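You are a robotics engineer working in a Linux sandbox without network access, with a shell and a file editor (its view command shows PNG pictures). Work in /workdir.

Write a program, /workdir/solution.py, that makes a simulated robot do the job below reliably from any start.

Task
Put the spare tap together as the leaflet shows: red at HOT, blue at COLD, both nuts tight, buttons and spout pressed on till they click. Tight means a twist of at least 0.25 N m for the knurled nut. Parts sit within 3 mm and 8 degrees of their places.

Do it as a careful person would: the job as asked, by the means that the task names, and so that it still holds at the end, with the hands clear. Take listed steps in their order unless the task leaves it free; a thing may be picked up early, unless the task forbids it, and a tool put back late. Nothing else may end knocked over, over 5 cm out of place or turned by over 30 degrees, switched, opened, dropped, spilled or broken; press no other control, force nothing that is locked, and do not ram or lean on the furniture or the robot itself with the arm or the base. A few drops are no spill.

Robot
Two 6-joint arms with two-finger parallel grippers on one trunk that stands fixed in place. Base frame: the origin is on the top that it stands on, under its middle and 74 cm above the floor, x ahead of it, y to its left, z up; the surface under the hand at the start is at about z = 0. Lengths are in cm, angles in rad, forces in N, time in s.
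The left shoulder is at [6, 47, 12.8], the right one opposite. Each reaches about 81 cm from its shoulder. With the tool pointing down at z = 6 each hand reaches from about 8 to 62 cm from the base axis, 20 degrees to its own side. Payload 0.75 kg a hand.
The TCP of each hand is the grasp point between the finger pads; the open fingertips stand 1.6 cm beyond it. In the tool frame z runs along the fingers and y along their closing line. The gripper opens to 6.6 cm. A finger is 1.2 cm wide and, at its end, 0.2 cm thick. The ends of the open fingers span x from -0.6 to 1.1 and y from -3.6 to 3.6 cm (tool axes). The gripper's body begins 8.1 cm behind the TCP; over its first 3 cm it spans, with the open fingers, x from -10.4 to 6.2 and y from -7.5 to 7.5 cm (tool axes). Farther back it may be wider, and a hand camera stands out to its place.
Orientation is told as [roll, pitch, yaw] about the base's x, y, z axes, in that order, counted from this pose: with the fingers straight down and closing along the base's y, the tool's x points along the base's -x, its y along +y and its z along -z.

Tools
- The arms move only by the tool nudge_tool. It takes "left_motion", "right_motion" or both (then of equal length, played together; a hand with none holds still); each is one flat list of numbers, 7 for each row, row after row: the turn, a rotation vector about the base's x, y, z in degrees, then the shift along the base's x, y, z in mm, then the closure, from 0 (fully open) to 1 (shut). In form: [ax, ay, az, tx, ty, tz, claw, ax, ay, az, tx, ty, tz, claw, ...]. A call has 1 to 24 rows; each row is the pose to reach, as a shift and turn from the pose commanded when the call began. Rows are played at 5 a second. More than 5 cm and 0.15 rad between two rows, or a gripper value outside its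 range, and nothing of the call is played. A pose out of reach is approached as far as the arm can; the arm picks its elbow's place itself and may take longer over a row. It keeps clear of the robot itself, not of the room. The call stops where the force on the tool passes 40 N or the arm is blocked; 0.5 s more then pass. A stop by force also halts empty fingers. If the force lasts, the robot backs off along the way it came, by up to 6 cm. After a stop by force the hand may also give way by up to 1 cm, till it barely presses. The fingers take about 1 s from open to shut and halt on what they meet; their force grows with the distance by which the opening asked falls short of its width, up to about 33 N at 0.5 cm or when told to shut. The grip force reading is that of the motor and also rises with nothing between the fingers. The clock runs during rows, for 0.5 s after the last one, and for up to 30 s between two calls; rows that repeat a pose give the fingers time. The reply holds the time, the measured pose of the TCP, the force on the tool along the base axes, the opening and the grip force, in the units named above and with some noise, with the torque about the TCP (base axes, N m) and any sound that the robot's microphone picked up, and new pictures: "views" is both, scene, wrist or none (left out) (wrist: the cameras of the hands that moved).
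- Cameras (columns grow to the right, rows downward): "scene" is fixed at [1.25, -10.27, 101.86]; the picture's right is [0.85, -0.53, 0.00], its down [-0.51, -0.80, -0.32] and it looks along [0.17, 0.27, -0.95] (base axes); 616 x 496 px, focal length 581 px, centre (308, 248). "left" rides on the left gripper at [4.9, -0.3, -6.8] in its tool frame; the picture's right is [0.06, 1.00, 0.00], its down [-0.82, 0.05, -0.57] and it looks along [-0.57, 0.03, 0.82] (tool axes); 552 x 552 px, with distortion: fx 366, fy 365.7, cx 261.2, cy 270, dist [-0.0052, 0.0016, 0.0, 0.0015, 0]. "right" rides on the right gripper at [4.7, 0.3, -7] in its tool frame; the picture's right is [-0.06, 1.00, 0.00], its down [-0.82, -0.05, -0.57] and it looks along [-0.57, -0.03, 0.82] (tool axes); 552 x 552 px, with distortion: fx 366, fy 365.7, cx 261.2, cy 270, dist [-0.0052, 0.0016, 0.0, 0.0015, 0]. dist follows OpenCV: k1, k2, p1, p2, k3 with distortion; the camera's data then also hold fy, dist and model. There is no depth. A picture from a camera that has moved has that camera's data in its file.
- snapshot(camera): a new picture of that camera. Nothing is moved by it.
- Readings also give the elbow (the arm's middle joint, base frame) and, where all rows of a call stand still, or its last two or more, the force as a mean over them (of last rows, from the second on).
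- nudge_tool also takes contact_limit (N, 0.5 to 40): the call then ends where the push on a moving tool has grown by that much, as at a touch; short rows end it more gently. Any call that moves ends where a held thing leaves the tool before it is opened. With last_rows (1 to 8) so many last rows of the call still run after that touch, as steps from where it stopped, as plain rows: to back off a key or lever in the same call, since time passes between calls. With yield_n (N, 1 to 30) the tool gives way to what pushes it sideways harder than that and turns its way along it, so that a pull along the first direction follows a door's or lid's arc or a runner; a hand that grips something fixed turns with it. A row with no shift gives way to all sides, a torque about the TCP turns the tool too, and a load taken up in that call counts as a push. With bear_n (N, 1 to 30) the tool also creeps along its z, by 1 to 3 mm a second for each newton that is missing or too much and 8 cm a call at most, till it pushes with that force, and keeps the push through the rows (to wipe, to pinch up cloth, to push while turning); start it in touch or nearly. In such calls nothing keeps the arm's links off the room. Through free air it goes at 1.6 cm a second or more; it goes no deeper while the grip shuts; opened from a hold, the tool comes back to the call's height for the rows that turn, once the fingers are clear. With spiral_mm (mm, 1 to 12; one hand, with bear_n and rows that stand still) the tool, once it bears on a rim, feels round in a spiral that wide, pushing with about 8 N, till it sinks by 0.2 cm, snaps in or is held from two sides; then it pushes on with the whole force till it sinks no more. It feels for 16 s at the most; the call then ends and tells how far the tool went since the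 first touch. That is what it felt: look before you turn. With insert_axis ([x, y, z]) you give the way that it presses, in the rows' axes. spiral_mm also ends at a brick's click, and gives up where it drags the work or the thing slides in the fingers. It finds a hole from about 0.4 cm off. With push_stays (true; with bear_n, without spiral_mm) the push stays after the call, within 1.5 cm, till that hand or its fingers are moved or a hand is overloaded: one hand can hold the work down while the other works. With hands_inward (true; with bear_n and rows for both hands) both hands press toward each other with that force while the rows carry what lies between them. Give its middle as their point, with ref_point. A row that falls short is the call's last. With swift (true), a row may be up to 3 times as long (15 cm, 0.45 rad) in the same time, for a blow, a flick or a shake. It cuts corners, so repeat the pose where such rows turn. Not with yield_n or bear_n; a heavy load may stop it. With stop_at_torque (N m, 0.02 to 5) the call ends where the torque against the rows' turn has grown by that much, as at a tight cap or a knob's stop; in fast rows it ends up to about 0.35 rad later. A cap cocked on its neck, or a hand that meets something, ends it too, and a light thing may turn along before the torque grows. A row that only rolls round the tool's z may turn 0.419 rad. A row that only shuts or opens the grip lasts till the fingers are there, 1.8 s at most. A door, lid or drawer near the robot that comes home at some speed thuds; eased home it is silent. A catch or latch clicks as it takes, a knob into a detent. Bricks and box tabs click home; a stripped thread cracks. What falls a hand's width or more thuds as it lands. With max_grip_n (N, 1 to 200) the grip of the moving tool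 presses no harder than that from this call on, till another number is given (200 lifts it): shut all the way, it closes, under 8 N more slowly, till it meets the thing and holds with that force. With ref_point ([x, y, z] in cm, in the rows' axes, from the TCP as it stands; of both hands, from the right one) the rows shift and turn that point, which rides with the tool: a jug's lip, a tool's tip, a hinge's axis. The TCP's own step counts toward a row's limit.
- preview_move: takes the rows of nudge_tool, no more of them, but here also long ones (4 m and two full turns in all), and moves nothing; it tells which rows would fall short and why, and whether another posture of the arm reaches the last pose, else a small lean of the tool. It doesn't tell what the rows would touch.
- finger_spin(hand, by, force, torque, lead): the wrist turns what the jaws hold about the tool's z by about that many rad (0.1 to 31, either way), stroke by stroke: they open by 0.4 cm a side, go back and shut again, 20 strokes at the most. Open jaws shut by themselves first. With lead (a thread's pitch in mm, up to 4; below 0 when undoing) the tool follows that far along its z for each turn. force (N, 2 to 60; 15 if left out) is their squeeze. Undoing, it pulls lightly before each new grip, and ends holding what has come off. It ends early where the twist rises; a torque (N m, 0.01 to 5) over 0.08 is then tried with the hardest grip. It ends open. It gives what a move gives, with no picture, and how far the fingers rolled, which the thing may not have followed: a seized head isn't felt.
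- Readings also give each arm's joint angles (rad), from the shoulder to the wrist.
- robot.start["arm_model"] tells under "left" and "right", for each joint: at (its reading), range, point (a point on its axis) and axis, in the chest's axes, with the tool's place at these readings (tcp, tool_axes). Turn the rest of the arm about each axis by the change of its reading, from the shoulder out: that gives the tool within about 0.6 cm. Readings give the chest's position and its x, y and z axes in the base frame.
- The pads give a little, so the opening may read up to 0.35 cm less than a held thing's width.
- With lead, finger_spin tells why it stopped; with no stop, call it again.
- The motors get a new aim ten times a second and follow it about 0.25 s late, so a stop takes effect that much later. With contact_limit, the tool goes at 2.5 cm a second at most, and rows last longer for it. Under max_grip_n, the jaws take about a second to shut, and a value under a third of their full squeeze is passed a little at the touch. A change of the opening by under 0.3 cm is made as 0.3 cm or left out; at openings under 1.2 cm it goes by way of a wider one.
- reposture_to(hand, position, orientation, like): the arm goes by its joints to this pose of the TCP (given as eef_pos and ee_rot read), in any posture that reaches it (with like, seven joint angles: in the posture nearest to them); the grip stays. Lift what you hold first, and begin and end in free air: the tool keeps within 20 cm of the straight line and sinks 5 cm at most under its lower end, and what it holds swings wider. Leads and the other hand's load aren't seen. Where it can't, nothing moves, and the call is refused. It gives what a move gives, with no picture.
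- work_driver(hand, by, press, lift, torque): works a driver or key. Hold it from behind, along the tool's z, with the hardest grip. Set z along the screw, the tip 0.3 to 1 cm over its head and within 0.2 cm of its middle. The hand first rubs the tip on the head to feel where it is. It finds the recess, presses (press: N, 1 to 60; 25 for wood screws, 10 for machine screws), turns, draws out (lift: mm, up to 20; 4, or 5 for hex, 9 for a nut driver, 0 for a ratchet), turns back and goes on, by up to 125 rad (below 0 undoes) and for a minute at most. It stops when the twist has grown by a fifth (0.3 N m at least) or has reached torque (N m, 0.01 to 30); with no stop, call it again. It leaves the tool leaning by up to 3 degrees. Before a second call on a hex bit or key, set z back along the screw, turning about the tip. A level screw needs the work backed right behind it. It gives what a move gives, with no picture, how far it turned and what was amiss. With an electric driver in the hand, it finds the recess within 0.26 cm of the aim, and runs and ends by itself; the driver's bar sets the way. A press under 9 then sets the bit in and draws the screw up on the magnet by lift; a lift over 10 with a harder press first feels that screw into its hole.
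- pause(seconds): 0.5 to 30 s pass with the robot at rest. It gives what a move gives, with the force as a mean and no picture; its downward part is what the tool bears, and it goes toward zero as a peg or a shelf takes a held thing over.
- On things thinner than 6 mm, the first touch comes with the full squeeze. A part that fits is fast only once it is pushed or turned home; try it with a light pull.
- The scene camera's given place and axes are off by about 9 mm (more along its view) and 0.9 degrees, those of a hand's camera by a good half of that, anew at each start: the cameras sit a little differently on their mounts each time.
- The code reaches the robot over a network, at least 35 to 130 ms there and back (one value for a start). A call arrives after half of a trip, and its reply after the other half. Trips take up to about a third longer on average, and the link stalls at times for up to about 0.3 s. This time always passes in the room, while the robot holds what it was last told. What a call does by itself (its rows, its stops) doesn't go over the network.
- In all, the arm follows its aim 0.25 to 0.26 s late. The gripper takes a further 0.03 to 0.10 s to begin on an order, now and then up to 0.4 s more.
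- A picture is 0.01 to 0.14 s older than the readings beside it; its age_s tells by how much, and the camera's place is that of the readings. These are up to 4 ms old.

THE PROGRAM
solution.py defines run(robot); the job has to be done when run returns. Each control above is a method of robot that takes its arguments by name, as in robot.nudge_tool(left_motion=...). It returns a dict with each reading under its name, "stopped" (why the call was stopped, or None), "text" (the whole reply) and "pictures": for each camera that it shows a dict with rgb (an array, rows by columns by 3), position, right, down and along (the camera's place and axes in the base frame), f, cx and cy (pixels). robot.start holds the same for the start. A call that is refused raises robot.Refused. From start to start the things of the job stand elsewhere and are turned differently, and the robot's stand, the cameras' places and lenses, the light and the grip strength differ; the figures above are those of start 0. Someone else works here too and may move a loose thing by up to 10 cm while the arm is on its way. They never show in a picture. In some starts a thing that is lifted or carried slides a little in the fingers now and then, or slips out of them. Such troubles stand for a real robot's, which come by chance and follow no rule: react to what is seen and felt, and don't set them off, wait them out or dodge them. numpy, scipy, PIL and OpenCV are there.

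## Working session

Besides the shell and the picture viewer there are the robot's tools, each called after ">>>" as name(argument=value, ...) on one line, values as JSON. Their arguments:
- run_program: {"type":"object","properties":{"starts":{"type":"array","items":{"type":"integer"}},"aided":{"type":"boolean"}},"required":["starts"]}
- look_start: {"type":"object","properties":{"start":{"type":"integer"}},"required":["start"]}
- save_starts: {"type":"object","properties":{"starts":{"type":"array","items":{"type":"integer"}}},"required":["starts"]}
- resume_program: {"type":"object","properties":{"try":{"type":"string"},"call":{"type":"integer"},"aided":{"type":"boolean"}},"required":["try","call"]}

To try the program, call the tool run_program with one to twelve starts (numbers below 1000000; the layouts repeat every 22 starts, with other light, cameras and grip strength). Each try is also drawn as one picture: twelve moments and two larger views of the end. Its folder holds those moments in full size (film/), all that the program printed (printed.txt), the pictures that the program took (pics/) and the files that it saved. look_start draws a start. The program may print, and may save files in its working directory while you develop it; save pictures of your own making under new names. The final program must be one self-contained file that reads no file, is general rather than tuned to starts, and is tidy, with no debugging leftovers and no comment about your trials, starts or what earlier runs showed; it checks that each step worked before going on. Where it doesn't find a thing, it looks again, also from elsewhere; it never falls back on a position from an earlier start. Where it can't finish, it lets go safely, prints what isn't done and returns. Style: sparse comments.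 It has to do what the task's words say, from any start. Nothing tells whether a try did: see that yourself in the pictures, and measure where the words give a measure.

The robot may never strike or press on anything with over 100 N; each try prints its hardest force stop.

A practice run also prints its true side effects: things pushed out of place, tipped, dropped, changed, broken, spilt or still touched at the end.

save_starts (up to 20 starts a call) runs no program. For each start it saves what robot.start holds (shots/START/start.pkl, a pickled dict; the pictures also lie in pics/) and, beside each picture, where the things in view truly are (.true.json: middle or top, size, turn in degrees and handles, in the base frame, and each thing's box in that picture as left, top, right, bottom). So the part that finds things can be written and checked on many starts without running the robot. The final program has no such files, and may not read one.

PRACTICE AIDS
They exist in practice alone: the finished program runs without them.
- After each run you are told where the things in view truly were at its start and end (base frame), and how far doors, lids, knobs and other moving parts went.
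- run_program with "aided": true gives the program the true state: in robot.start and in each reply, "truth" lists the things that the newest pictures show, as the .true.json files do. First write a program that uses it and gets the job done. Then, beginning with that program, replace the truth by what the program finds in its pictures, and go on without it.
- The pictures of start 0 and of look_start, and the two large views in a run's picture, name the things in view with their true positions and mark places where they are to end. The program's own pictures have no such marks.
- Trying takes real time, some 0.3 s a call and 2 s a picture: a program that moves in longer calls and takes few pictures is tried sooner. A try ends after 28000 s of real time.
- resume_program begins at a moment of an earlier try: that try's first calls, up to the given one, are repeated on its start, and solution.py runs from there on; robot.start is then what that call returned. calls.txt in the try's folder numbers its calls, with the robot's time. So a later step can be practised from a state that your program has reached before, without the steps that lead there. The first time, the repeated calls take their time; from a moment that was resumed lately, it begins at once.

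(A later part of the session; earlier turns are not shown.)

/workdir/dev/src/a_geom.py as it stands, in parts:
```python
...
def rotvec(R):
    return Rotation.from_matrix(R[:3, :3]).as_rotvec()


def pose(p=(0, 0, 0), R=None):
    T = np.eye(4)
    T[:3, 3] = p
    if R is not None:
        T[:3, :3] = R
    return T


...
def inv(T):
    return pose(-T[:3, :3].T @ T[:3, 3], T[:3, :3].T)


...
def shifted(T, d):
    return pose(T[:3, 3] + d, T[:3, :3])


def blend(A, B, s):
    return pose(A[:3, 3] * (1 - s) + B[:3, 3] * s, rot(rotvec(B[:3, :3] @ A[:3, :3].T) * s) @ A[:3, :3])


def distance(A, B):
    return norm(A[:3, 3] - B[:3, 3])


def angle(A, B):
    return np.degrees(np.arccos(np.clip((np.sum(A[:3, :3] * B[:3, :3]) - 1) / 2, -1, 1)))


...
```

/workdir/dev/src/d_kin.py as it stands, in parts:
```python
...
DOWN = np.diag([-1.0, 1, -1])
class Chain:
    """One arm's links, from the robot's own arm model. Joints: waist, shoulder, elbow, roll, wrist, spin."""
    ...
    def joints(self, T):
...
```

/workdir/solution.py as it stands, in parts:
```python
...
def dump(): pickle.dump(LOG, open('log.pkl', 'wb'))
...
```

```bash
cd /workdir; cat > dev/exp2.py <<'EOF'

import pickle
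def tool(o,h): return pose(o[h+'_eef_pos'],Rotation.from_euler('xyz',o[h+'_ee_rot']).as_matrix()@DOWN)
def run(robot):
    LOG=[]; h='left'; c=Chain(robot.start,h); S={}
    def log(tag,o): LOG.append((tag,S['cmd'].copy(),{k:v for k,v in o.items() if k!='pictures'})); pickle.dump(LOG,open('log.pkl','wb')); return o
    def absolute(T,tag='abs'):
        o=robot.reposture_to(hand=h,position=[float(v) for v in T[:3,3]],orientation=[float(v) for v in Rotation.from_matrix(T[:3,:3]@DOWN).as_euler('xyz')]); S['cmd']=T; return log(tag,o)
    def go(Ts,tag,claw=0,**kw):
        C=S['cmd']; rows=[float(v) for T in Ts for v in [*np.degrees(rotvec(T@inv(C))),*(10*(T[:3,3]-C[:3,3])),claw]]
        o=robot.nudge_tool(left_motion=rows,views='none',**kw); S['cmd']=Ts[-1]; return log(tag,o)
    def line(T,tag,claw=0,step=2,**kw):
        n=int(max(1,np.ceil(distance(T,S['cmd'])/step),np.ceil(angle(T,S['cmd'])/7))); return go([blend(S['cmd'],T,(i+1)/n) for i in range(n)],tag,claw,**kw)
    robot.reposture_to(hand='right',position=[25,-40,25],orientation=[0,0,0])
    for P in ((35,8,16),(25,30,14)):
        A=pose(P,DOWN); absolute(A); q0=c.joints(A)
        for j in range(6):
            e=np.eye(6)[j]; st=.008 if j in(1,2) else .004
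            for k in [0,3,6,5,4,3,2,1,0,-1,-2,-3,-4,-5,-6,-5,-4,-3,-2,-1,0,1,2,3]:
                go([c.tool(q0+e*k*st)],('step',j,k))
            log(('pause',j,0),robot.pause(seconds=3))
    # pressing on the table
    B=pose((24,52,6),DOWN); absolute(shifted(B,[0,0,8])); line(B,'down',1); go([B]*4,'down',1)
    for k in range(1,17): go([shifted(B,[0,0,-3-.5*k])]*3,('press',k),1)
    line(B,'up',1); line(shifted(B,[0,0,-7]),'contact',1,step=.5,contact_limit=5); go([S['cmd']]*3,'after',1)
    line(shifted(S['cmd'],[0,0,5]),'up5',1); absolute(B); line(shifted(B,[0,0,-3.5]),'near',1)
    go([S['cmd']]*15,'bear',1,bear_n=15); go([S['cmd']]*3,'after',1); line(shifted(S['cmd'],[0,0,5]),'up5',1)
    absolute(B); line(B,'open',0); log('spin',robot.finger_spin(hand=h,by=3,lead=1.5)) 
    go([S['cmd']]*3,'after',0)
EOF
cat dev/src/a_geom.py dev/src/d_kin.py dev/exp2.py > solution.py
```

```text
(no output)
```

>>> run_program(starts=[17,10])

```text
start 17: the program ran to its end; ended at 312 s after 335 calls; force stops 8, the hardest at 57 N; side effects: none; picture: runs/010_start17/film.png
truly, at the start (base frame, cm): red cartridge middle [28.2, -1.5, 3.2], turned 127.0 degrees; valve cover middle [29.8, 33.1, 1.7], turned -30.0 degrees; square handle middle [49.5, 21.6, 1.1], turned 62.0 degrees; blue cartridge middle [42.9, 2.6, 3.2], turned 29.0 degrees; valve cover middle [30.7, 21.8, 1.7], turned -94.0 degrees; square handle middle [12.4, 10.9, 1.1], turned 69.0 degrees; spout flange middle [11.8, -20.7, 0.7], turned 40.0 degrees; knurled nut middle [24.2, -7.4, 0.8], turned 15.0 degrees; red button middle [26.0, 11.0, 0.6], turned 105.0 degrees; knurled nut middle [21.9, -21.8, 0.8], turned -147.0 degrees; blue button middle [20.3, 29.9, 0.6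], turned -113.0 degrees; tap spout middle [23.6, -34.7, 2.1], turned 15.0 degrees; cartridge stand middle [21.5, 2.0, 0.7], turned -90.0 degrees; spout stand middle [33.8, -35.4, 1.7], turned -93.0 degrees; leaflet middle [61.5, -8.6, 13.3], turned -90.0 degrees
truly, at the end (base frame, cm): red cartridge middle [28.2, -1.5, 3.2], turned 127.0 degrees; valve cover middle [29.8, 33.1, 1.7], turned -30.0 degrees; square handle middle [49.5, 21.6, 1.1], turned 62.0 degrees; blue cartridge middle [42.9, 2.6, 3.2], turned 29.0 degrees; valve cover middle [30.7, 21.8, 1.7], turned -94.0 degrees; square handle middle [12.4, 10.9, 1.1], turned 69.0 degrees; spout flange middle [11.8, -20.7, 0.7], turned 40.0 degrees; knurled nut middle [24.2, -7.4, 0.8], turned 15.0 degrees; red button middle [26.0, 11.0, 0.6], turned 105.0 degrees; knurled nut middle [21.9, -21.8, 0.8], turned -147.0 degrees; blue button middle [20.3, 29.9, 0.6], turned -113.0 degrees; tap spout middle [23.6, -34.7, 2.1], turned 15.0 degrees; spout stand middle [33.8, -35.4, 1.7], turned -93.0 degrees

start 10: the program ran to its end; ended at 316 s after 335 calls; force stops 8, the hardest at 60 N; side effects: none; picture: runs/010_start10/film.png
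truly, at the start (base frame, cm): red cartridge middle [42.1, 1.2, 3.2], turned 91.0 degrees; valve cover middle [26.4, 35.2, 1.7], turned -92.0 degrees; square handle middle [36.1, 12.8, 1.1], turned 78.0 degrees; blue cartridge middle [19.4, 21.5, 3.2], turned -143.0 degrees; valve cover middle [42.3, 25.3, 1.7], turned 11.0 degrees; square handle middle [0.0, 9.8, 1.1], turned -40.0 degrees; spout flange middle [38.8, -24.8, 0.7], turned -78.0 degrees; knurled nut middle [19.5, -12.3, 0.8], turned 78.0 degrees; red button middle [22.9, 15.6, 0.6], turned -41.0 degrees; knurled nut middle [19.5, -19.1, 0.8], turned 129.0 degrees; blue button middle [27.9, 16.8, 0.6], turned 70.0 degrees; tap spout middle [28.3, -42.2, 2.1], turned 102.0 degrees; leaflet middle [55.7, -0.7, 13.3], turned -90.0 degrees; cartridge stand middle [16.5, 2.0, 0.7], turned -90.0 degrees; spout stand middle [28.9, -33.8, 1.7], turned -95.0 degrees
truly, at the end (base frame, cm): red cartridge middle [42.1, 1.2, 3.2], turned 91.0 degrees; valve cover middle [26.4, 35.2, 1.7], turned -92.0 degrees; square handle middle [36.1, 12.8, 1.1], turned 78.0 degrees; blue cartridge middle [19.4, 21.5, 3.2], turned -143.0 degrees; valve cover middle [42.3, 25.3, 1.7], turned 11.0 degrees; square handle middle [0.0, 9.8, 1.1], turned -40.0 degrees; spout flange middle [38.8, -24.8, 0.7], turned -78.0 degrees; knurled nut middle [19.5, -12.3, 0.8], turned 78.0 degrees; red button middle [22.9, 15.6, 0.6], turned -41.0 degrees; knurled nut middle [19.5, -19.1, 0.8], turned 129.0 degrees; blue button middle [27.9, 16.8, 0.6], turned 70.0 degrees; tap spout middle [28.3, -42.2, 2.1], turned 102.0 degrees; spout stand middle [28.9, -33.8, 1.7], turned -95.0 degrees
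```

```bash
cd /workdir; cat > dev/t8.py <<'EOF'
exec(open('/workdir/dev/data1.py').read())
np.set_printoptions(precision=2); c=CH['left']
for r in sorted(glob.glob('runs/010*'))[::-1]:
    L=pickle.load(open(r+'/log.pkl','rb')); s=''
    for tag,C,o in L:
        T=tool(o,'left'); e=(c.joints(T)-c.joints(C))*1000
        if tag[0]=='step': s+=f' {e[tag[1]]:.0f}'
        elif tag[0]=='pause': print('j',tag[1],s,'|',round(e[tag[1]])); s=''
        elif '17' in r:
            extra=[l for l in o['text'].split('\n') if not l.startswith(('t:','left_','right_','chest','left joints','right joints'))]
            print(tag,C[:3,3],T[:3,3],e.round().astype(int),o['left_force'],o['t'],o['stopped'] or '',*extra)
EOF
python3 dev/t8.py
```

```text
abs [35.  8. 16.] [34.93  7.79 13.94] [-4 46 -5  2  4 -9] [4.3, -7.1, 0.6] 3.0 
j 0  -4 -4 -5 -0 2 3 1 4 2 3 3 3 4 2 2 -2 -4 -1 -1 -4 -3 -2 1 -1 | -1
j 1  29 5 3 14 23 29 37 45 44 49 44 51 44 46 39 32 24 15 8 0 2 2 9 7 | 10
j 2  5 5 12 20 19 16 14 15 19 23 18 20 18 10 13 4 3 7 -3 -6 -1 -1 -4 8 | 12
j 3  -1 -5 -6 -1 0 5 9 1 3 5 -2 2 6 1 5 1 -1 -3 -3 -7 -6 -6 -5 -3 | -3
j 4  -6 -7 -8 3 4 9 5 6 1 4 -4 0 -3 1 -2 -6 -6 -10 -5 -7 -5 -8 -7 -5 | -3
j 5  -2 -7 -5 1 5 5 5 3 7 5 5 5 9 6 5 1 -3 -1 -5 -4 -1 -5 -2 -6 | -5
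abs [25. 30. 14.] [24.95 29.81 13.51] [-6 25 -6 -1  5 -3] [3.1, -2.7, 1.5] 136.2 
j 0  -4 -7 -4 2 -0 -1 3 7 -2 -1 3 2 2 5 3 -1 -1 -3 0 1 1 -0 -4 -0 | 0
j 1  16 -1 -1 9 17 21 23 23 27 21 27 25 27 28 25 15 7 -2 -0 -7 -3 -7 -0 -1 | 0
j 2  7 1 2 11 18 13 12 11 10 13 14 14 15 15 13 4 -0 2 -0 1 -0 -2 0 0 | 2
j 3  -1 -3 -3 1 1 5 9 -0 4 8 0 4 8 5 2 -2 2 -3 1 -3 -6 -2 -6 0 | 0
j 4  -0 -7 -7 -3 1 6 9 4 4 7 4 9 5 9 6 2 -4 -7 -11 -2 -6 -10 -4 -6 | -6
j 5  5 2 1 7 8 12 11 11 12 7 6 10 10 12 4 0 -2 -6 -10 -5 -7 -11 -7 -10 | -10
abs [24. 52. 14.] [24.19 51.94 13.74] [-8 20 -4  2 -2 -6] [4.3, 0.9, 0.5] 269.4 
down [24. 52.  6.] [24.26 51.97  6.11] [-7  6 -9  2  2 -7] [0.4, 1.1, 2.2] 270.8 
down [24. 52.  6.] [24.22 51.98  5.96] [-7 10 -6  3 -3 -6] [0.8, -0.8, 2.9] 272.1 
('press', 1) [24.  52.   2.5] [24.18 52.07  2.67] [-1  1 -8  3  7 -3] [-0.6, -0.4, 2.3] 273.3 
('press', 2) [24. 52.  2.] [24.1  52.1   2.07] [ 2  1 -5  3  3  0] [0.3, 0.0, 2.9] 274.5 
('press', 3) [24.  52.   1.5] [24.07 52.09  1.59] [ 2 -1 -4  3  4  0] [-0.9, -0.7, 12.5] 275.6 
('press', 4) [24. 52.  1.] [24.06 51.98  1.6 ] [ -1 -22  -9  -1  29  -5] [1.2, -2.6, 5.5] 276.8 stopped in row 3 (left hand): the force on the tool passed its limit at 44 N (the readings are from after the stop); the commanded pose is now the measured one stops so far: 1, the hardest at 44 N stopped in row 3 (left hand): the force on the tool passed its limit at 44 N (the readings are from after the stop); the commanded pose is now the measured one
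('press', 5) [24.  52.   0.5] [24.06 51.99  1.6 ] [  0 -43 -15  -2  54  -3] [-0.7, -0.7, 9.1] 278.4 stopped in row 3 (left hand): the force on the tool passed its limit at 41 N (the readings are from after the stop); the commanded pose is now the measured one stops so far: 2, the hardest at 44 N stopped in row 3 (left hand): the force on the tool passed its limit at 41 N (the readings are from after the stop); the commanded pose is now the measured one
('press', 6) [24. 52.  0.] [24.06 51.99  1.59] [  0 -63 -21  -2  80  -3] [-12.0, -1.4, 30.5] 279.6  stops so far: 2, the hardest at 44 N
('press', 7) [24.  52.  -0.5] [24.06 51.99  1.6 ] [ -2 -85 -26   1 106  -6] [-0.6, -0.4, 7.6] 280.5 stopped in row 2 (left hand): the force on the tool passed its limit at 48 N (the readings are from after the stop); the commanded pose is now the measured one stops so far: 3, the hardest at 48 N stopped in row 2 (left hand): the force on the tool passed its limit at 48 N (the readings are from after the stop); the commanded pose is now the measured one
('press', 8) [24. 52. -1.] [24.06 51.99  1.59] [  -2 -106  -32    1  133   -6] [-11.5, -3.0, 28.9] 281.6  stops so far: 3, the hardest at 48 N
('press', 9) [24.  52.  -1.5] [24.06 51.99  1.6 ] [  -2 -128  -37    1  160   -6] [-0.2, -1.0, 8.2] 282.5 stopped in row 2 (left hand): the force on the tool passed its limit at 48 N (the readings are from after the stop); the commanded pose is now the measured one stops so far: 4, the hardest at 48 N stopped in row 2 (left hand): the force on the tool passed its limit at 48 N (the readings are from after the stop); the commanded pose is now the measured one
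('press', 10) [24. 52. -2.] [24.06 51.99  1.58] [  -2 -150  -42    1  187   -6] [-13.5, -4.0, 35.8] 283.7  stops so far: 4, the hardest at 48 N
('press', 11) [24.  52.  -2.5] [24.06 52.01  1.58] [   4 -175  -45   -6  211  -17] [-8.8, -1.6, 31.7] 284.5 stopped in row 2 (left hand): the force on the tool passed its limit at 56 N (the readings are from after the stop); the commanded pose is now the measured one stops so far: 5, the hardest at 56 N stopped in row 2 (left hand): the force on the tool passed its limit at 56 N (the readings are from after the stop); the commanded pose is now the measured one
('press', 12) [24. 52. -3.] [24.05 52.    1.59] [   4 -199  -48   -6  239   -6] [-8.5, -2.9, 31.6] 285.7  stops so far: 5, the hardest at 56 N
('press', 13) [24.  52.  -3.5] [24.05 52.02  1.61] [   9 -225  -51  -11  266  -15] [-0.8, 0.0, 9.4] 286.6 stopped in row 2 (left hand): the force on the tool passed its limit at 57 N (the readings are from after the stop); the commanded pose is now the measured one stops so far: 6, the hardest at 57 N stopped in row 2 (left hand): the force on the tool passed its limit at 57 N (the readings are from after the stop); the commanded pose is now the measured one
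('press', 14) [24. 52. -4.] [24.05 52.01  1.59] [   5 -250  -53   -7  292   -9] [-11.6, -1.3, 28.4] 287.8  stops so far: 6, the hardest at 57 N
('press', 15) [24.  52.  -4.5] [24.05 52.03  1.61] [  10 -276  -56  -12  319  -18] [-0.2, -1.5, 10.6] 288.7 stopped in row 2 (left hand): the force on the tool passed its limit at 56 N (the readings are from after the stop); the commanded pose is now the measured one stops so far: 7, the hardest at 57 N stopped in row 2 (left hand): the force on the tool passed its limit at 56 N (the readings are from after the stop); the commanded pose is now the measured one
('press', 16) [24. 52. -5.] [24.05 52.02  1.59] [   8 -302  -56  -10  344  -17] [-8.6, -2.1, 30.3] 289.9  stops so far: 7, the hardest at 57 N
up [24. 52.  6.] [23.88 51.84 11.55] [   1 -113 -129   -7  247  -19] [1.0, -1.3, -2.7] 291.6  stops so far: 7, the hardest at 57 N
contact [24. 52. -1.] [24.21 52.    5.42] [   5 -237  -94  -10  308  -12] [0.1, 0.9, 2.1] 295.0  stops so far: 7, the hardest at 57 N
after [24. 52. -1.] [24.16 51.98  5.37] [   5 -237  -91  -10  307  -12] [0.8, 0.1, 3.0] 296.1  stops so far: 7, the hardest at 57 N
up5 [24. 52.  4.] [23.83 51.84  9.42] [   3 -138 -112   -9  254  -16] [1.6, -0.6, -3.0] 297.3  stops so far: 7, the hardest at 57 N
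abs [24. 52.  6.] [24.04 52.01  6.21] [ 1 -7 -3 -1  6 -1] [0.5, 0.2, 2.0] 298.2  stops so far: 7, the hardest at 57 N
near [24.  52.   2.5] [24.19 52.07  2.67] [ 4 -1 -7 -4  5  2] [0.3, 1.5, 2.9] 299.2  stops so far: 7, the hardest at 57 N
bear [24.  52.   2.5] [24.17 52.05  1.61] [  2  35  11  -2 -51  -2] [0.8, 0.3, 5.0] 301.2 stopped in row 6 (left hand): the force on the tool passed its limit at 47 N (the readings are from after the stop); the commanded pose is now the measured one stops so far: 8, the hardest at 57 N stopped in row 6 (left hand): the force on the tool passed its limit at 47 N (the readings are from after the stop); the commanded pose is now the measured one
after [24.  52.   2.5] [24.03 52.02  1.63] [  2  33  12  -2 -43  -1] [1.0, -0.4, -2.0] 302.4  stops so far: 8, the hardest at 57 N
up5 [24.  52.   7.5] [23.76 51.9   6.49] [  0  24  22  -2 -33  -4] [0.2, -0.5, -4.1] 303.5  stops so far: 8, the hardest at 57 N
abs [24. 52.  6.] [24.01 51.96  6.14] [-1 -8  1 -2  2 -4] [1.3, 0.1, 2.8] 304.3  stops so far: 8, the hardest at 57 N
open [24. 52.  6.] [23.94 51.94  5.94] [ 0  1  2 -3  0  2] [-0.9, -0.2, 0.5] 305.9  stops so far: 8, the hardest at 57 N
spin [24. 52.  6.] [23.9  51.93  5.93] [ 0  0  3 -3  1  1] [-1.0, -0.6, 0.2] 310.4 the jaws are shut, and hold nothing stops so far: 8, the hardest at 57 N fingers rolled: 0.0 strokes: 0 stopped: the jaws are shut, and hold nothing
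after [24. 52.  6.] [23.86 51.93  5.9 ] [ 0  1  3 -2  1  1] [1.3, -0.1, 0.7] 312.3  stops so far: 8, the hardest at 57 N
j 0  3 -2 -4 0 3 2 4 4 4 1 3 2 2 2 4 -0 -4 -3 -3 -3 -2 -4 -4 -3 | -1
j 1  11 1 0 10 19 27 35 43 50 50 47 47 48 42 47 40 31 23 14 6 3 0 4 5 | 6
j 2  7 3 2 11 15 13 16 11 16 15 16 15 16 16 18 5 -2 2 -2 5 3 3 -1 0 | 0
j 3  -2 -4 -9 -3 0 1 4 2 2 2 3 2 4 3 2 -2 -3 -5 -9 -7 -6 -7 -7 -9 | -6
j 4  -3 -9 0 3 7 4 8 4 8 5 9 5 1 5 4 -6 -10 -5 -9 -12 -0 -4 -8 -12 | -12
j 5  -1 -6 -0 5 4 8 7 2 6 5 4 9 5 1 6 2 -3 1 -3 -2 -6 -5 -2 -6 | -7
j 0  -4 -1 -9 -4 1 5 7 -2 2 8 -3 -3 1 4 3 -2 -3 -4 -7 -5 -7 -4 -4 -4 | -3
j 1  18 -2 -1 8 16 23 28 29 22 28 27 27 26 29 32 21 13 5 1 -3 0 -2 -5 -4 | -2
j 2  5 -6 -4 4 10 13 11 8 8 11 13 8 9 10 14 5 -1 -0 -1 -1 0 0 -1 0 | 3
j 3  -1 -7 -7 -3 1 2 2 4 4 4 2 6 1 5 0 -4 -8 0 -5 -9 -6 -10 -5 -3 | -3
j 4  1 -9 -5 1 1 6 -0 1 5 8 1 4 8 2 6 1 -4 -7 -7 -10 -1 -5 -10 -4 | -3
j 5  0 -6 -5 0 3 0 4 1 5 0 4 0 4 3 7 1 -3 1 -3 -5 -9 -3 -8 5 | 5
```

```bash
cd /workdir; ls; ls dev dev/src runs | head -100; cat dev/src/a_geom.py
```

```text
dev
pics
runs
shots
solution.py
start0
dev:
ba.py
data1.py
deckobs.pkl
exp2.py
explib.py
kin.py
layouts.json
lib.py
models_dev.py
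mont.py
src
t1.py
t2.py
t3.py
t4.py
t5.py
t6.py
t7.py
t8.py

dev/src:
a_geom.py
c_view.py
d_kin.py

runs:
003_start2
004_start0
005_start0
006_start0
007_start13
007_start17
007_start24
007_start5
008_start10
008_start17
008_start18
008_start4
009_start10
009_start17
009_start18
010_start10
010_start17
"""Assemble the spare tap. Lengths are in cm; poses are 4x4 matrices."""
import itertools

import cv2
import numpy as np
from scipy.spatial.transform import Rotation

norm = np.linalg.norm
rad = np.radians
EX, EY, EZ = np.eye(3)


# ---------------------------------------------------------------- geometry

def unit(v):
    return v / (norm(v, axis=-1, keepdims=True) + 1e-12)


def rot(v):
    x, y, z = v
    a = np.sqrt(x * x + y * y + z * z) + 1e-12
    k = np.array([[0, -z, y], [z, 0, -x], [-y, x, 0]]) / a
    return np.eye(3) + np.sin(a) * k + (1 - np.cos(a)) * k @ k


def rotvec(R):
    return Rotation.from_matrix(R[:3, :3]).as_rotvec()


def pose(p=(0, 0, 0), R=None):
    T = np.eye(4)
    T[:3, 3] = p
    if R is not None:
        T[:3, :3] = R
    return T


def turn(axis, degrees):
    return pose(R=rot(axis * rad(degrees)))


def inv(T):
    return pose(-T[:3, :3].T @ T[:3, 3], T[:3, :3].T)


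def apply(T, p):
    return np.asarray(p) @ T[:3, :3].T + T[:3, 3]


def twist(x):
    return pose(x[:3], rot(x[3:]))


def untwist(T):
    return np.r_[T[:3, 3], rotvec(T)]


def shifted(T, d):
    return pose(T[:3, 3] + d, T[:3, :3])


def blend(A, B, s):
    return pose(A[:3, 3] * (1 - s) + B[:3, 3] * s, rot(rotvec(B[:3, :3] @ A[:3, :3].T) * s) @ A[:3, :3])


def distance(A, B):
    return norm(A[:3, 3] - B[:3, 3])


def angle(A, B):
    return np.degrees(np.arccos(np.clip((np.sum(A[:3, :3] * B[:3, :3]) - 1) / 2, -1, 1)))


def tilt(T):
    return np.degrees(np.arccos(np.clip(T[2, 2], -1, 1)))


def heading(T):
    return np.degrees(np.arctan2(T[1, 0] - T[0, 1], T[0, 0] + T[1, 1]))


def standing(x, y, yaw=0.0, z=0.0):
    return pose((x, y, z), rot(EZ * rad(yaw)))


def adjoint(T):
    """Maps a small twist in T's own frame to the frame that T is given in."""
    A = np.zeros((6, 6))
    A[:3, :3] = A[3:, 3:] = T[:3, :3]
    A[:3, 3:] = np.cross(T[:3, 3], T[:3, :3].T).T
    return A


def spread(shift, degrees):
    """Covariance of a twist with these standard deviations."""
    return np.diag(np.r_[np.broadcast_to(shift, 3), rad(np.broadcast_to(degrees, 3))] ** 2)


# ------------------------------------------------------------ solid models

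TABLE, BRASS, WHITE, RED, BLUE, WOOD, DARK, HOLE = range(8)


def circle(r, z, n=28):
    a = (np.arange(n) + 0.5) * 2 * np.pi / n
    return np.c_[1.004 * r * np.cos(a), 1.004 * r * np.sin(a), np.full(n, z)]


def rect(hx, hy, z, r=0.0):
    steps = (0.0, 45.0, 90.0) if r else (0.0,)
    return np.array([[sx * (hx - r) + r * np.cos(rad(90 * k + a)), sy * (hy - r) + r * np.sin(rad(90 * k + a)), z]
                     for k, (sx, sy) in enumerate(((1, 1), (-1, 1), (-1, -1), (1, -1))) for a in steps])


class Model:
    """Convex pieces for ray casting and collisions, and points along their edges for fitting."""

    def __init__(self, spacing=0.2):
        self.spacing = spacing
        self.pieces, self.edges = [], []

    def loft(self, rings, material, at=(0, 0, 0), convex=True, fitted=True):
        V = np.array(rings, float) + at
        nxt = np.roll(V, -1, 1)
        side = unit(np.cross(nxt[1:] - V[:-1], V[1:] - nxt[:-1]) * np.sign(
            np.cross(V[0] - V[0].mean(0), nxt[0] - V[0]).sum(0) @ (V[1].mean(0) - V[0].mean(0))))
        cap = unit(np.cross(V - V.mean(1, keepdims=True), nxt - V).sum(1))
        cap *= np.sign(cap[0] @ (V[1].mean(0) - V[0].mean(0)))
        for a, b in [(0, len(V) - 1)] if convex else [(k, k + 1) for k in range(len(V) - 1)]:
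            pts = V[a:b + 1].reshape(-1, 3)
            n = np.vstack([side[a:b].reshape(-1, 3), -cap[a], cap[b]])
            centre = pts.mean(0)
            self.pieces.append((n, (pts @ n.T).max(0), material, centre, norm(pts - centre, axis=1).max(), pts))
        if fitted:
            faces = np.concatenate([np.broadcast_to(-cap[0], V[:1].shape), side, np.broadcast_to(cap[-1], V[:1].shape)])
            self._edge(V, nxt, faces[:-1], faces[1:], material)
            self._edge(V[:-1], V[1:], np.roll(side, 1, 1), side, material)
        return self

    def box(self, lo, hi, material, fitted=True):
        c, h = (np.array(lo) + hi) / 2, (np.array(hi) - lo) / 2
        return self.loft([rect(h[0], h[1], -h[2]), rect(h[0], h[1], h[2])], material, c, fitted=fitted)

    def hole(self, ring, up=1.0):
        n = np.broadcast_to(EZ * up, ring.shape)
        a, b = ring, np.roll(ring, -1, 0)
        self._edge(a, b, n, unit(np.cross(EZ, b - a)), HOLE)
        return self

    def _edge(self, a, b, n1, n2, material):
        rows = np.concatenate([a, b, n1, n2], -1).reshape(-1, 12)
        self.edges.append(np.c_[rows, np.full(len(rows), material)])

    def done(self):
        E = np.vstack(self.edges)
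        length = norm(E[:, 3:6] - E[:, :3], axis=1)
        count = np.maximum(1, np.round(length / self.spacing)).astype(int)
        self.edge_of = i = np.repeat(np.arange(len(E)), count)
        self.share = np.concatenate([(np.arange(c) + 0.5) / c for c in count])[:, None]
        self.points = E[i, :3] * (1 - self.share) + E[i, 3:6] * self.share
        self.tangent = unit(E[i, 3:6] - E[i, :3])
        self.n1, self.n2, self.material = E[i, 6:9], E[i, 9:12], E[i, 12].astype(int)
        self.length = (length / count)[i]
        self.corners = np.vstack([p[5] for p in self.pieces])
        self.centre = (self.corners.min(0) + self.corners.max(0)) / 2
        self.radius = norm(self.corners - self.centre, axis=1).max()
        return self

    def cast(self, origin, rays):
        """Distance and material of the first hit of each unit ray."""
        depth, material = np.full(len(rays), np.inf), np.zeros(len(rays), int)
        for n, d, mat, centre, radius, _ in self.pieces:
            c = centre - origin
            i = np.flatnonzero(c @ c - np.maximum(rays @ c, 0) ** 2 < radius ** 2)
            if len(i):
                slope = rays[i] @ n.T + 1e-12
                t = (d - n @ origin) / slope
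                enter = np.where(slope < 0, t, -np.inf).max(1)
                hit = (enter < np.where(slope > 0, t, np.inf).min(1)) & (enter > 0) & (enter < depth[i])
                depth[i[hit]], material[i[hit]] = enter[hit], mat
        return depth, material

    def clearance(self, points, limit=3.0):
        """Roughly the distance of each point from the model, up to the limit."""
        out = np.full(len(points), float(limit))
        for n, d, _, centre, radius, _ in self.pieces:
            i = np.flatnonzero(((points - centre) ** 2).sum(1) < (radius + limit) ** 2)
            if len(i):
                out[i] = np.minimum(out[i], (points[i] @ n.T - d).max(1))
        return out
```

```bash
cd /workdir; cat dev/src/c_view.py dev/src/d_kin.py
```

```text
# ------------------------------------------------------------------ vision

def ramp(x, lo, hi):
    return np.clip((x - lo) / (hi - lo), 0, 1)


class View:
    """A picture with its lens, and maps of how much each pixel looks like each material."""

    def __init__(self, picture, balance):
        self.f, self.fy = picture["f"], picture.get("fy", picture["f"])
        self.cx, self.cy = picture["cx"], picture["cy"]
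        self.dist = np.array(picture.get("dist", np.zeros(5)), float)
        u, _, vt = np.linalg.svd(np.array([picture["right"], picture["down"], picture["along"]], float).T)
        self.told = pose(picture["position"], u @ vt)
        self.rgb = cv2.GaussianBlur(picture["rgb"].astype(np.float32), (0, 0), 0.7)
        self.height, self.width = self.rgb.shape[:2]
        r, g, b = np.moveaxis(np.log(self.rgb + 6), 2, 0)
        self.yellow = (r + g) / 2 - b - balance[0]
        self.red = r - g - balance[1]
        self.light = (r + g + b) / 3
        self.maps = np.dstack([self.yellow, self.red, self.light]).astype(np.float32)
        self.blocked = np.zeros(self.rgb.shape[:2], np.float32)

    def _distortion(self, x, y):
        k1, k2, p1, p2, k3 = self.dist
        r2 = np.minimum(x * x + y * y, 3)
        k = r2 * (k1 + r2 * (k2 + r2 * k3))
        return x * k + 2 * p1 * x * y + p2 * (r2 + 2 * x * x), y * k + p1 * (r2 + 2 * y * y) + 2 * p2 * x * y

    def project(self, P):
        z = np.maximum(P[..., 2], 0.5)
        x, y = P[..., 0] / z, P[..., 1] / z
        dx, dy = self._distortion(np.clip(x, -2, 2), np.clip(y, -2, 2))
        return np.stack([(x + dx) * self.f + self.cx, (y + dy) * self.fy + self.cy], -1)

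    def rays(self, uv):
        x, y = (uv[..., 0] - self.cx) / self.f, (uv[..., 1] - self.cy) / self.fy
        dx, dy = self._distortion(x, y)
        return unit(np.stack([x - dx, y - dy, np.ones_like(x)], -1))

    def inside(self, uv, margin=3):
        return (uv > margin).all(-1) & (uv[..., 0] < self.width - 1 - margin) & (uv[..., 1] < self.height - 1 - margin)

    def sample(self, image, uv):
        flat = uv.reshape(len(uv), -1, 2).astype(np.float32)
        out = cv2.remap(image, flat[..., 0], flat[..., 1], cv2.INTER_LINEAR, borderMode=cv2.BORDER_REPLICATE)
        return out.reshape(uv.shape[:-1] + image.shape[2:])

    def mask(self, model, T):
        out = np.zeros((self.height, self.width), np.uint8)
        for piece in model.pieces:
            P = apply(T, piece[5])
            P = P[P[:, 2] > 0.5]
            if len(P) > 2:
                cv2.fillConvexPoly(out, cv2.convexHull(np.round(self.project(P) * 8).astype(np.int32)), 1, shift=3)
        return out


def cast(bodies, rays):
    """First hit of camera rays among (model, pose in the camera) pairs."""
    depth, material = np.full(len(rays), np.inf), np.zeros(len(rays), int)
    for model, T in bodies:
        c = apply(T, model.centre)
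        if len(rays) and c @ c - max((rays @ c).max(), 0) ** 2 < model.radius ** 2:
            d, m = model.cast(inv(T)[:3, 3], rays @ T[:3, :3])
            material = np.where(d < depth, m, material)
            depth = np.minimum(d, depth)
    return depth, material


def contrast(maps, inner, outer):
    """A value that falls from 1 to 0 where the inner material gives way to the outer one."""
    yellow, red, light = np.moveaxis(maps, -1, 0)
    if inner == outer or inner == HOLE:
        return light * (-2.0 if inner == HOLE else 2.0)
    if RED in (inner, outer):
        value, first = ramp(red - 0.3 * np.maximum(yellow - 0.4, 0), *((0.15, 0.8) if BRASS not in (inner, outer) else (0.4, 0.9))), RED
    elif DARK in (inner, outer):
        value, first = -1.2 * light, DARK
    elif BLUE in (inner, outer):
        value, first = ramp(-yellow, *((0.08, 0.45) if TABLE in (inner, outer) else (-0.6, 0.4))), BLUE
    elif TABLE in (inner, outer):
        value, first = -ramp(yellow, 0.08, 0.6 if WHITE not in (inner, outer) else 0.4), TABLE
    elif WHITE in (inner, outer):
        value, first = -ramp(yellow, 0.5, 1.0), WHITE
    else:
        value, first = ramp(red - 0.35 * yellow, 0.0, 0.25), WOOD
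    return value if inner == first else -value


class Outline:
    """The visible edge points of a posed model, and what the picture shows across them."""

    def __init__(self, view, model, T, others=(), reach=8, inner_edges=True):
        P = apply(T, model.points)
        eye = inv(T)[:3, 3] - model.points
        f1, f2 = (model.n1 * eye).sum(1), (model.n2 * eye).sum(1)
        hole = model.material == HOLE
        i = np.flatnonzero(np.where(hole, f1 > 0.25 * norm(eye, axis=1), f1 * f2 < 0) & (P[:, 2] > 1.5))
        uv = view.project(P[i])
        along = view.project(P[i] + 0.01 * model.tangent[i] @ T[:3, :3].T) - uv
        normal = unit(along[:, ::-1] * [1, -1])
        outward = np.where(hole[i, None], -model.n2[i], model.n1[i] / np.abs(f1[i, None]) + model.n2[i] / np.abs(f2[i, None]))
        normal *= np.sign(((view.project(P[i] + 0.01 * unit(outward) @ T[:3, :3].T) - uv) * normal).sum(1))[:, None]
        weight = np.minimum(norm(along, axis=1) * 100 * model.length[i] / 6, 1)
        keep = view.inside(uv)
        i, uv, normal, weight = i[keep], uv[keep], normal[keep], weight[keep]
        own = norm(P[i], axis=1)
        bodies = [(model, T), *others]
        ahead, _ = cast(bodies, unit(P[i]) if len(i) else P[i])
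        behind, outer = cast(bodies, view.rays(uv + 2.5 * normal))
        inner = model.material[i]
        keep = (ahead > own - 0.12) & ((behind > own + 0.05) | (inner == HOLE) | ((outer != inner) & (behind > own - 0.3)))
        if not inner_edges:
            keep &= inner != outer
        self.in_picture = weight[keep].sum()
        if keep.any():
            keep &= view.sample(view.blocked, uv) < 0.01
        self.index, self.uv, self.normal = i[keep], uv[keep], normal[keep]
        self.inner, self.outer = inner[keep], outer[keep]
        self.weight = weight[keep] * np.where(self.inner == self.outer, 0.3, 1)
        self.view, self.points, self.reach = view, model.points[self.index], reach
        if len(self.index):
            self._scan()

    def _scan(self):
        steps = np.arange(-self.reach - 2, self.reach + 3)
        at = self.uv[:, None] + steps[:, None] * self.normal[:, None]
        maps, rgb = self.view.sample(self.view.maps, at), self.view.sample(self.view.rgb, at)
        value = np.zeros(at.shape[:2])
        for a, b in set(zip(self.inner, self.outer)):
            k = (self.inner == a) & (self.outer == b)
            value[k] = contrast(maps[k], a, b)
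        fall = 0.5 * (value[:, :-4] + value[:, 1:-3] - value[:, 3:-1] - value[:, 4:])
        same = (self.inner == self.outer)[:, None]
        self.score = np.clip(np.where(same, np.abs(fall), fall), 0, 1)
        self.score[self.view.sample(self.view.blocked, at[:, 2:-2]) > 0.01] = 0
        self.slope = norm(rgb[:, 2:] - rgb[:, :-2], axis=2)
        self.steps = steps[2:-2]

    def match(self, expected, sigma):
        """Offset and strength of the likeliest edge near the expected offsets."""
        rows = np.arange(len(expected))
        k = (self.score * (0.02 + np.exp(-0.5 * ((self.steps - expected[:, None]) / sigma) ** 2))).argmax(1)
        strength = self.score[rows, k]
        near = np.clip(k[:, None] + [0, 1, 2], 1, self.slope.shape[1] - 2)
        j = near[rows, self.slope[rows[:, None], near].argmax(1)]
        a, b, c = (self.slope[rows, j + d] for d in (-1, 0, 1))
        peak = (b >= a) & (b >= c)
        fine = np.clip(0.5 * (a - c) / np.minimum(a - 2 * b + c, -1e-6), -0.5, 0.5)
        return np.where(peak, j - 1 + fine, k) - self.reach, ramp(strength, 0.06, 0.4) * np.where(peak, 1, 0.4)

    def offsets(self, T):
        """How far each point has moved along its normal at pose T, and the derivative by a twist."""
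        P = apply(T, self.points)
        n = self.normal * self.view.f / P[:, 2:]
        g = np.c_[n, -(n * P[:, :2]).sum(1) / P[:, 2]] @ T[:3, :3]
        return ((self.view.project(P) - self.uv) * self.normal).sum(1), np.c_[g, np.cross(self.points, g)]


class Fit:
    """A model's pose in a picture; info is what the picture tells about a twist in the model's frame."""

    def __init__(self, T, info=None, pull=None, quality=0.0, amount=0.0, seen=0.0):
        self.T, self.quality, self.amount, self.seen = T, quality, amount, seen
        self.info = np.zeros((6, 6)) if info is None else info
        self.pull = np.zeros(6) if pull is None else pull


def fit(view, model, T, cov, others=(), reaches=(12, 5, 3), start=None):
    """Refine the pose T, known up to the covariance cov, from the model's edges."""
    prior, T0, T = np.linalg.inv(cov), T, T if start is None else start
    for reach in reaches:
        line = Outline(view, model, T, others, reach, inner_edges=reach < 6)
        if len(line.index) < 6:
            return Fit(T0)
        for sigma in np.geomspace(max(reach * 0.7, 2), max(reach * 0.2, 1.2), 4):
            offset, J = line.offsets(T)
            found, strength = line.match(offset, sigma)
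            scale = max(sigma * 0.5, 0.6)
            x, away = np.zeros(6), untwist(inv(T0) @ T)
            for _ in range(3):
                error = found - offset - J @ x
                w = line.weight * strength / (1 + (error / scale) ** 2) ** 1.5 / (1.5 * scale) ** 2
                H = J.T @ (J * w[:, None])
                x = np.linalg.solve(H + prior, J.T @ (w * (found - offset)) - prior @ away)
            T = T @ twist(x)
    error = found - line.offsets(T)[0]
    good = line.weight * strength * (np.abs(error) < 1.3)
    main = line.inner != line.outer
    return Fit(T, H, J.T @ (w * error), good[main].sum() / (line.weight[main].sum() + 1), good.sum(),
               line.weight.sum() / (line.in_picture + 1e-6))


# -------------------------------------------------------------- kinematics

DOWN = np.diag([-1.0, 1, -1])


class Chain:
    """One arm's links, from the robot's own arm model. Joints: waist, shoulder, elbow, roll, wrist, spin."""

    def __init__(self, start, hand):
        model, used = start["arm_model"][hand], [0, 1, 3, 4, 5, 6]
        chest = pose(start["chest position"], np.array(start["chest axes"]).T)
        point = apply(chest, np.array(model["point"])[used])
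        self.shoulder = point[1]
        self.upper, self.fore = norm(point[2] - point[1]), norm(point[4] - point[2])
        self.hand = norm(apply(chest, model["tcp"]) - point[4])
        self.side = 1 if hand == "left" else -1
        rise = np.arcsin((point[2, 2] - point[1, 2]) / self.upper)
        if (point[2] - point[1])[:2] @ (point[4] - point[1])[:2] < 0:
            rise = np.pi - rise
        self.crank = np.pi / 2 - rise - model["at"][1]
        limits = np.array(model["range"])[used]
        self.low, self.high = limits[:, 0], limits[:, 1]

    def frames(self, q):
        """Tool pose, and a point and the axis of each joint."""
        A = rot(EZ * q[0])
        B = A @ rot(EY * (q[1] + self.crank - np.pi / 2))
        C = A @ rot(EY * (q[1] + q[2] - np.pi / 2))
        D = C @ rot(EX * q[3])
        E = D @ rot(EY * q[4])
        elbow = self.shoulder + B[:, 0] * self.upper
        wrist = elbow + C[:, 0] * self.fore
        R = E @ rot(EX * q[5]) @ np.array([[0, 0, 1.0], [0, 1, 0], [-1, 0, 0]])
        points = np.array([self.shoulder, self.shoulder, elbow, wrist, wrist, wrist])
        return pose(wrist + E[:, 0] * self.hand, R), points, np.array([EZ, A[:, 1], A[:, 1], C[:, 0], D[:, 1], E[:, 0]])

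    def tool(self, q):
        return self.frames(q)[0]

    def jacobian(self, q):
        """Shift and turn of the TCP, in base axes, for each joint."""
        T, points, axes = self.frames(q)
        return np.vstack([np.cross(axes, T[:3, 3] - points).T, axes.T])

    def stretch(self, T):
        return norm(T[:3, 3] - T[:3, 2] * self.hand - self.shoulder)

    def joints(self, T):
        w = T[:3, 3] - T[:3, 2] * self.hand - self.shoulder
        a, b = self.upper, self.fore
        d = np.clip(norm(w), 5, a + b - 1e-3)
        waist = np.arctan2(w[1], w[0])
        rise = np.arctan2(w[2], np.hypot(w[0], w[1])) + np.arccos((a * a + d * d - b * b) / (2 * a * d))
        bend = np.pi - np.arccos((a * a + b * b - d * d) / (2 * a * b))
        M = (rot(EZ * waist) @ rot(EY * (bend - rise))).T @ T[:3, :3]
        wrist, roll = np.arccos(np.clip(M[0, 2], -1, 1)), np.arctan2(M[1, 2], -M[2, 2])
        N = (rot(EX * roll) @ rot(EY * wrist)).T @ M
        return np.array([waist, np.pi / 2 - rise - self.crank, bend + self.crank, roll, wrist, np.arctan2(N[2, 1], N[1, 1])])
```

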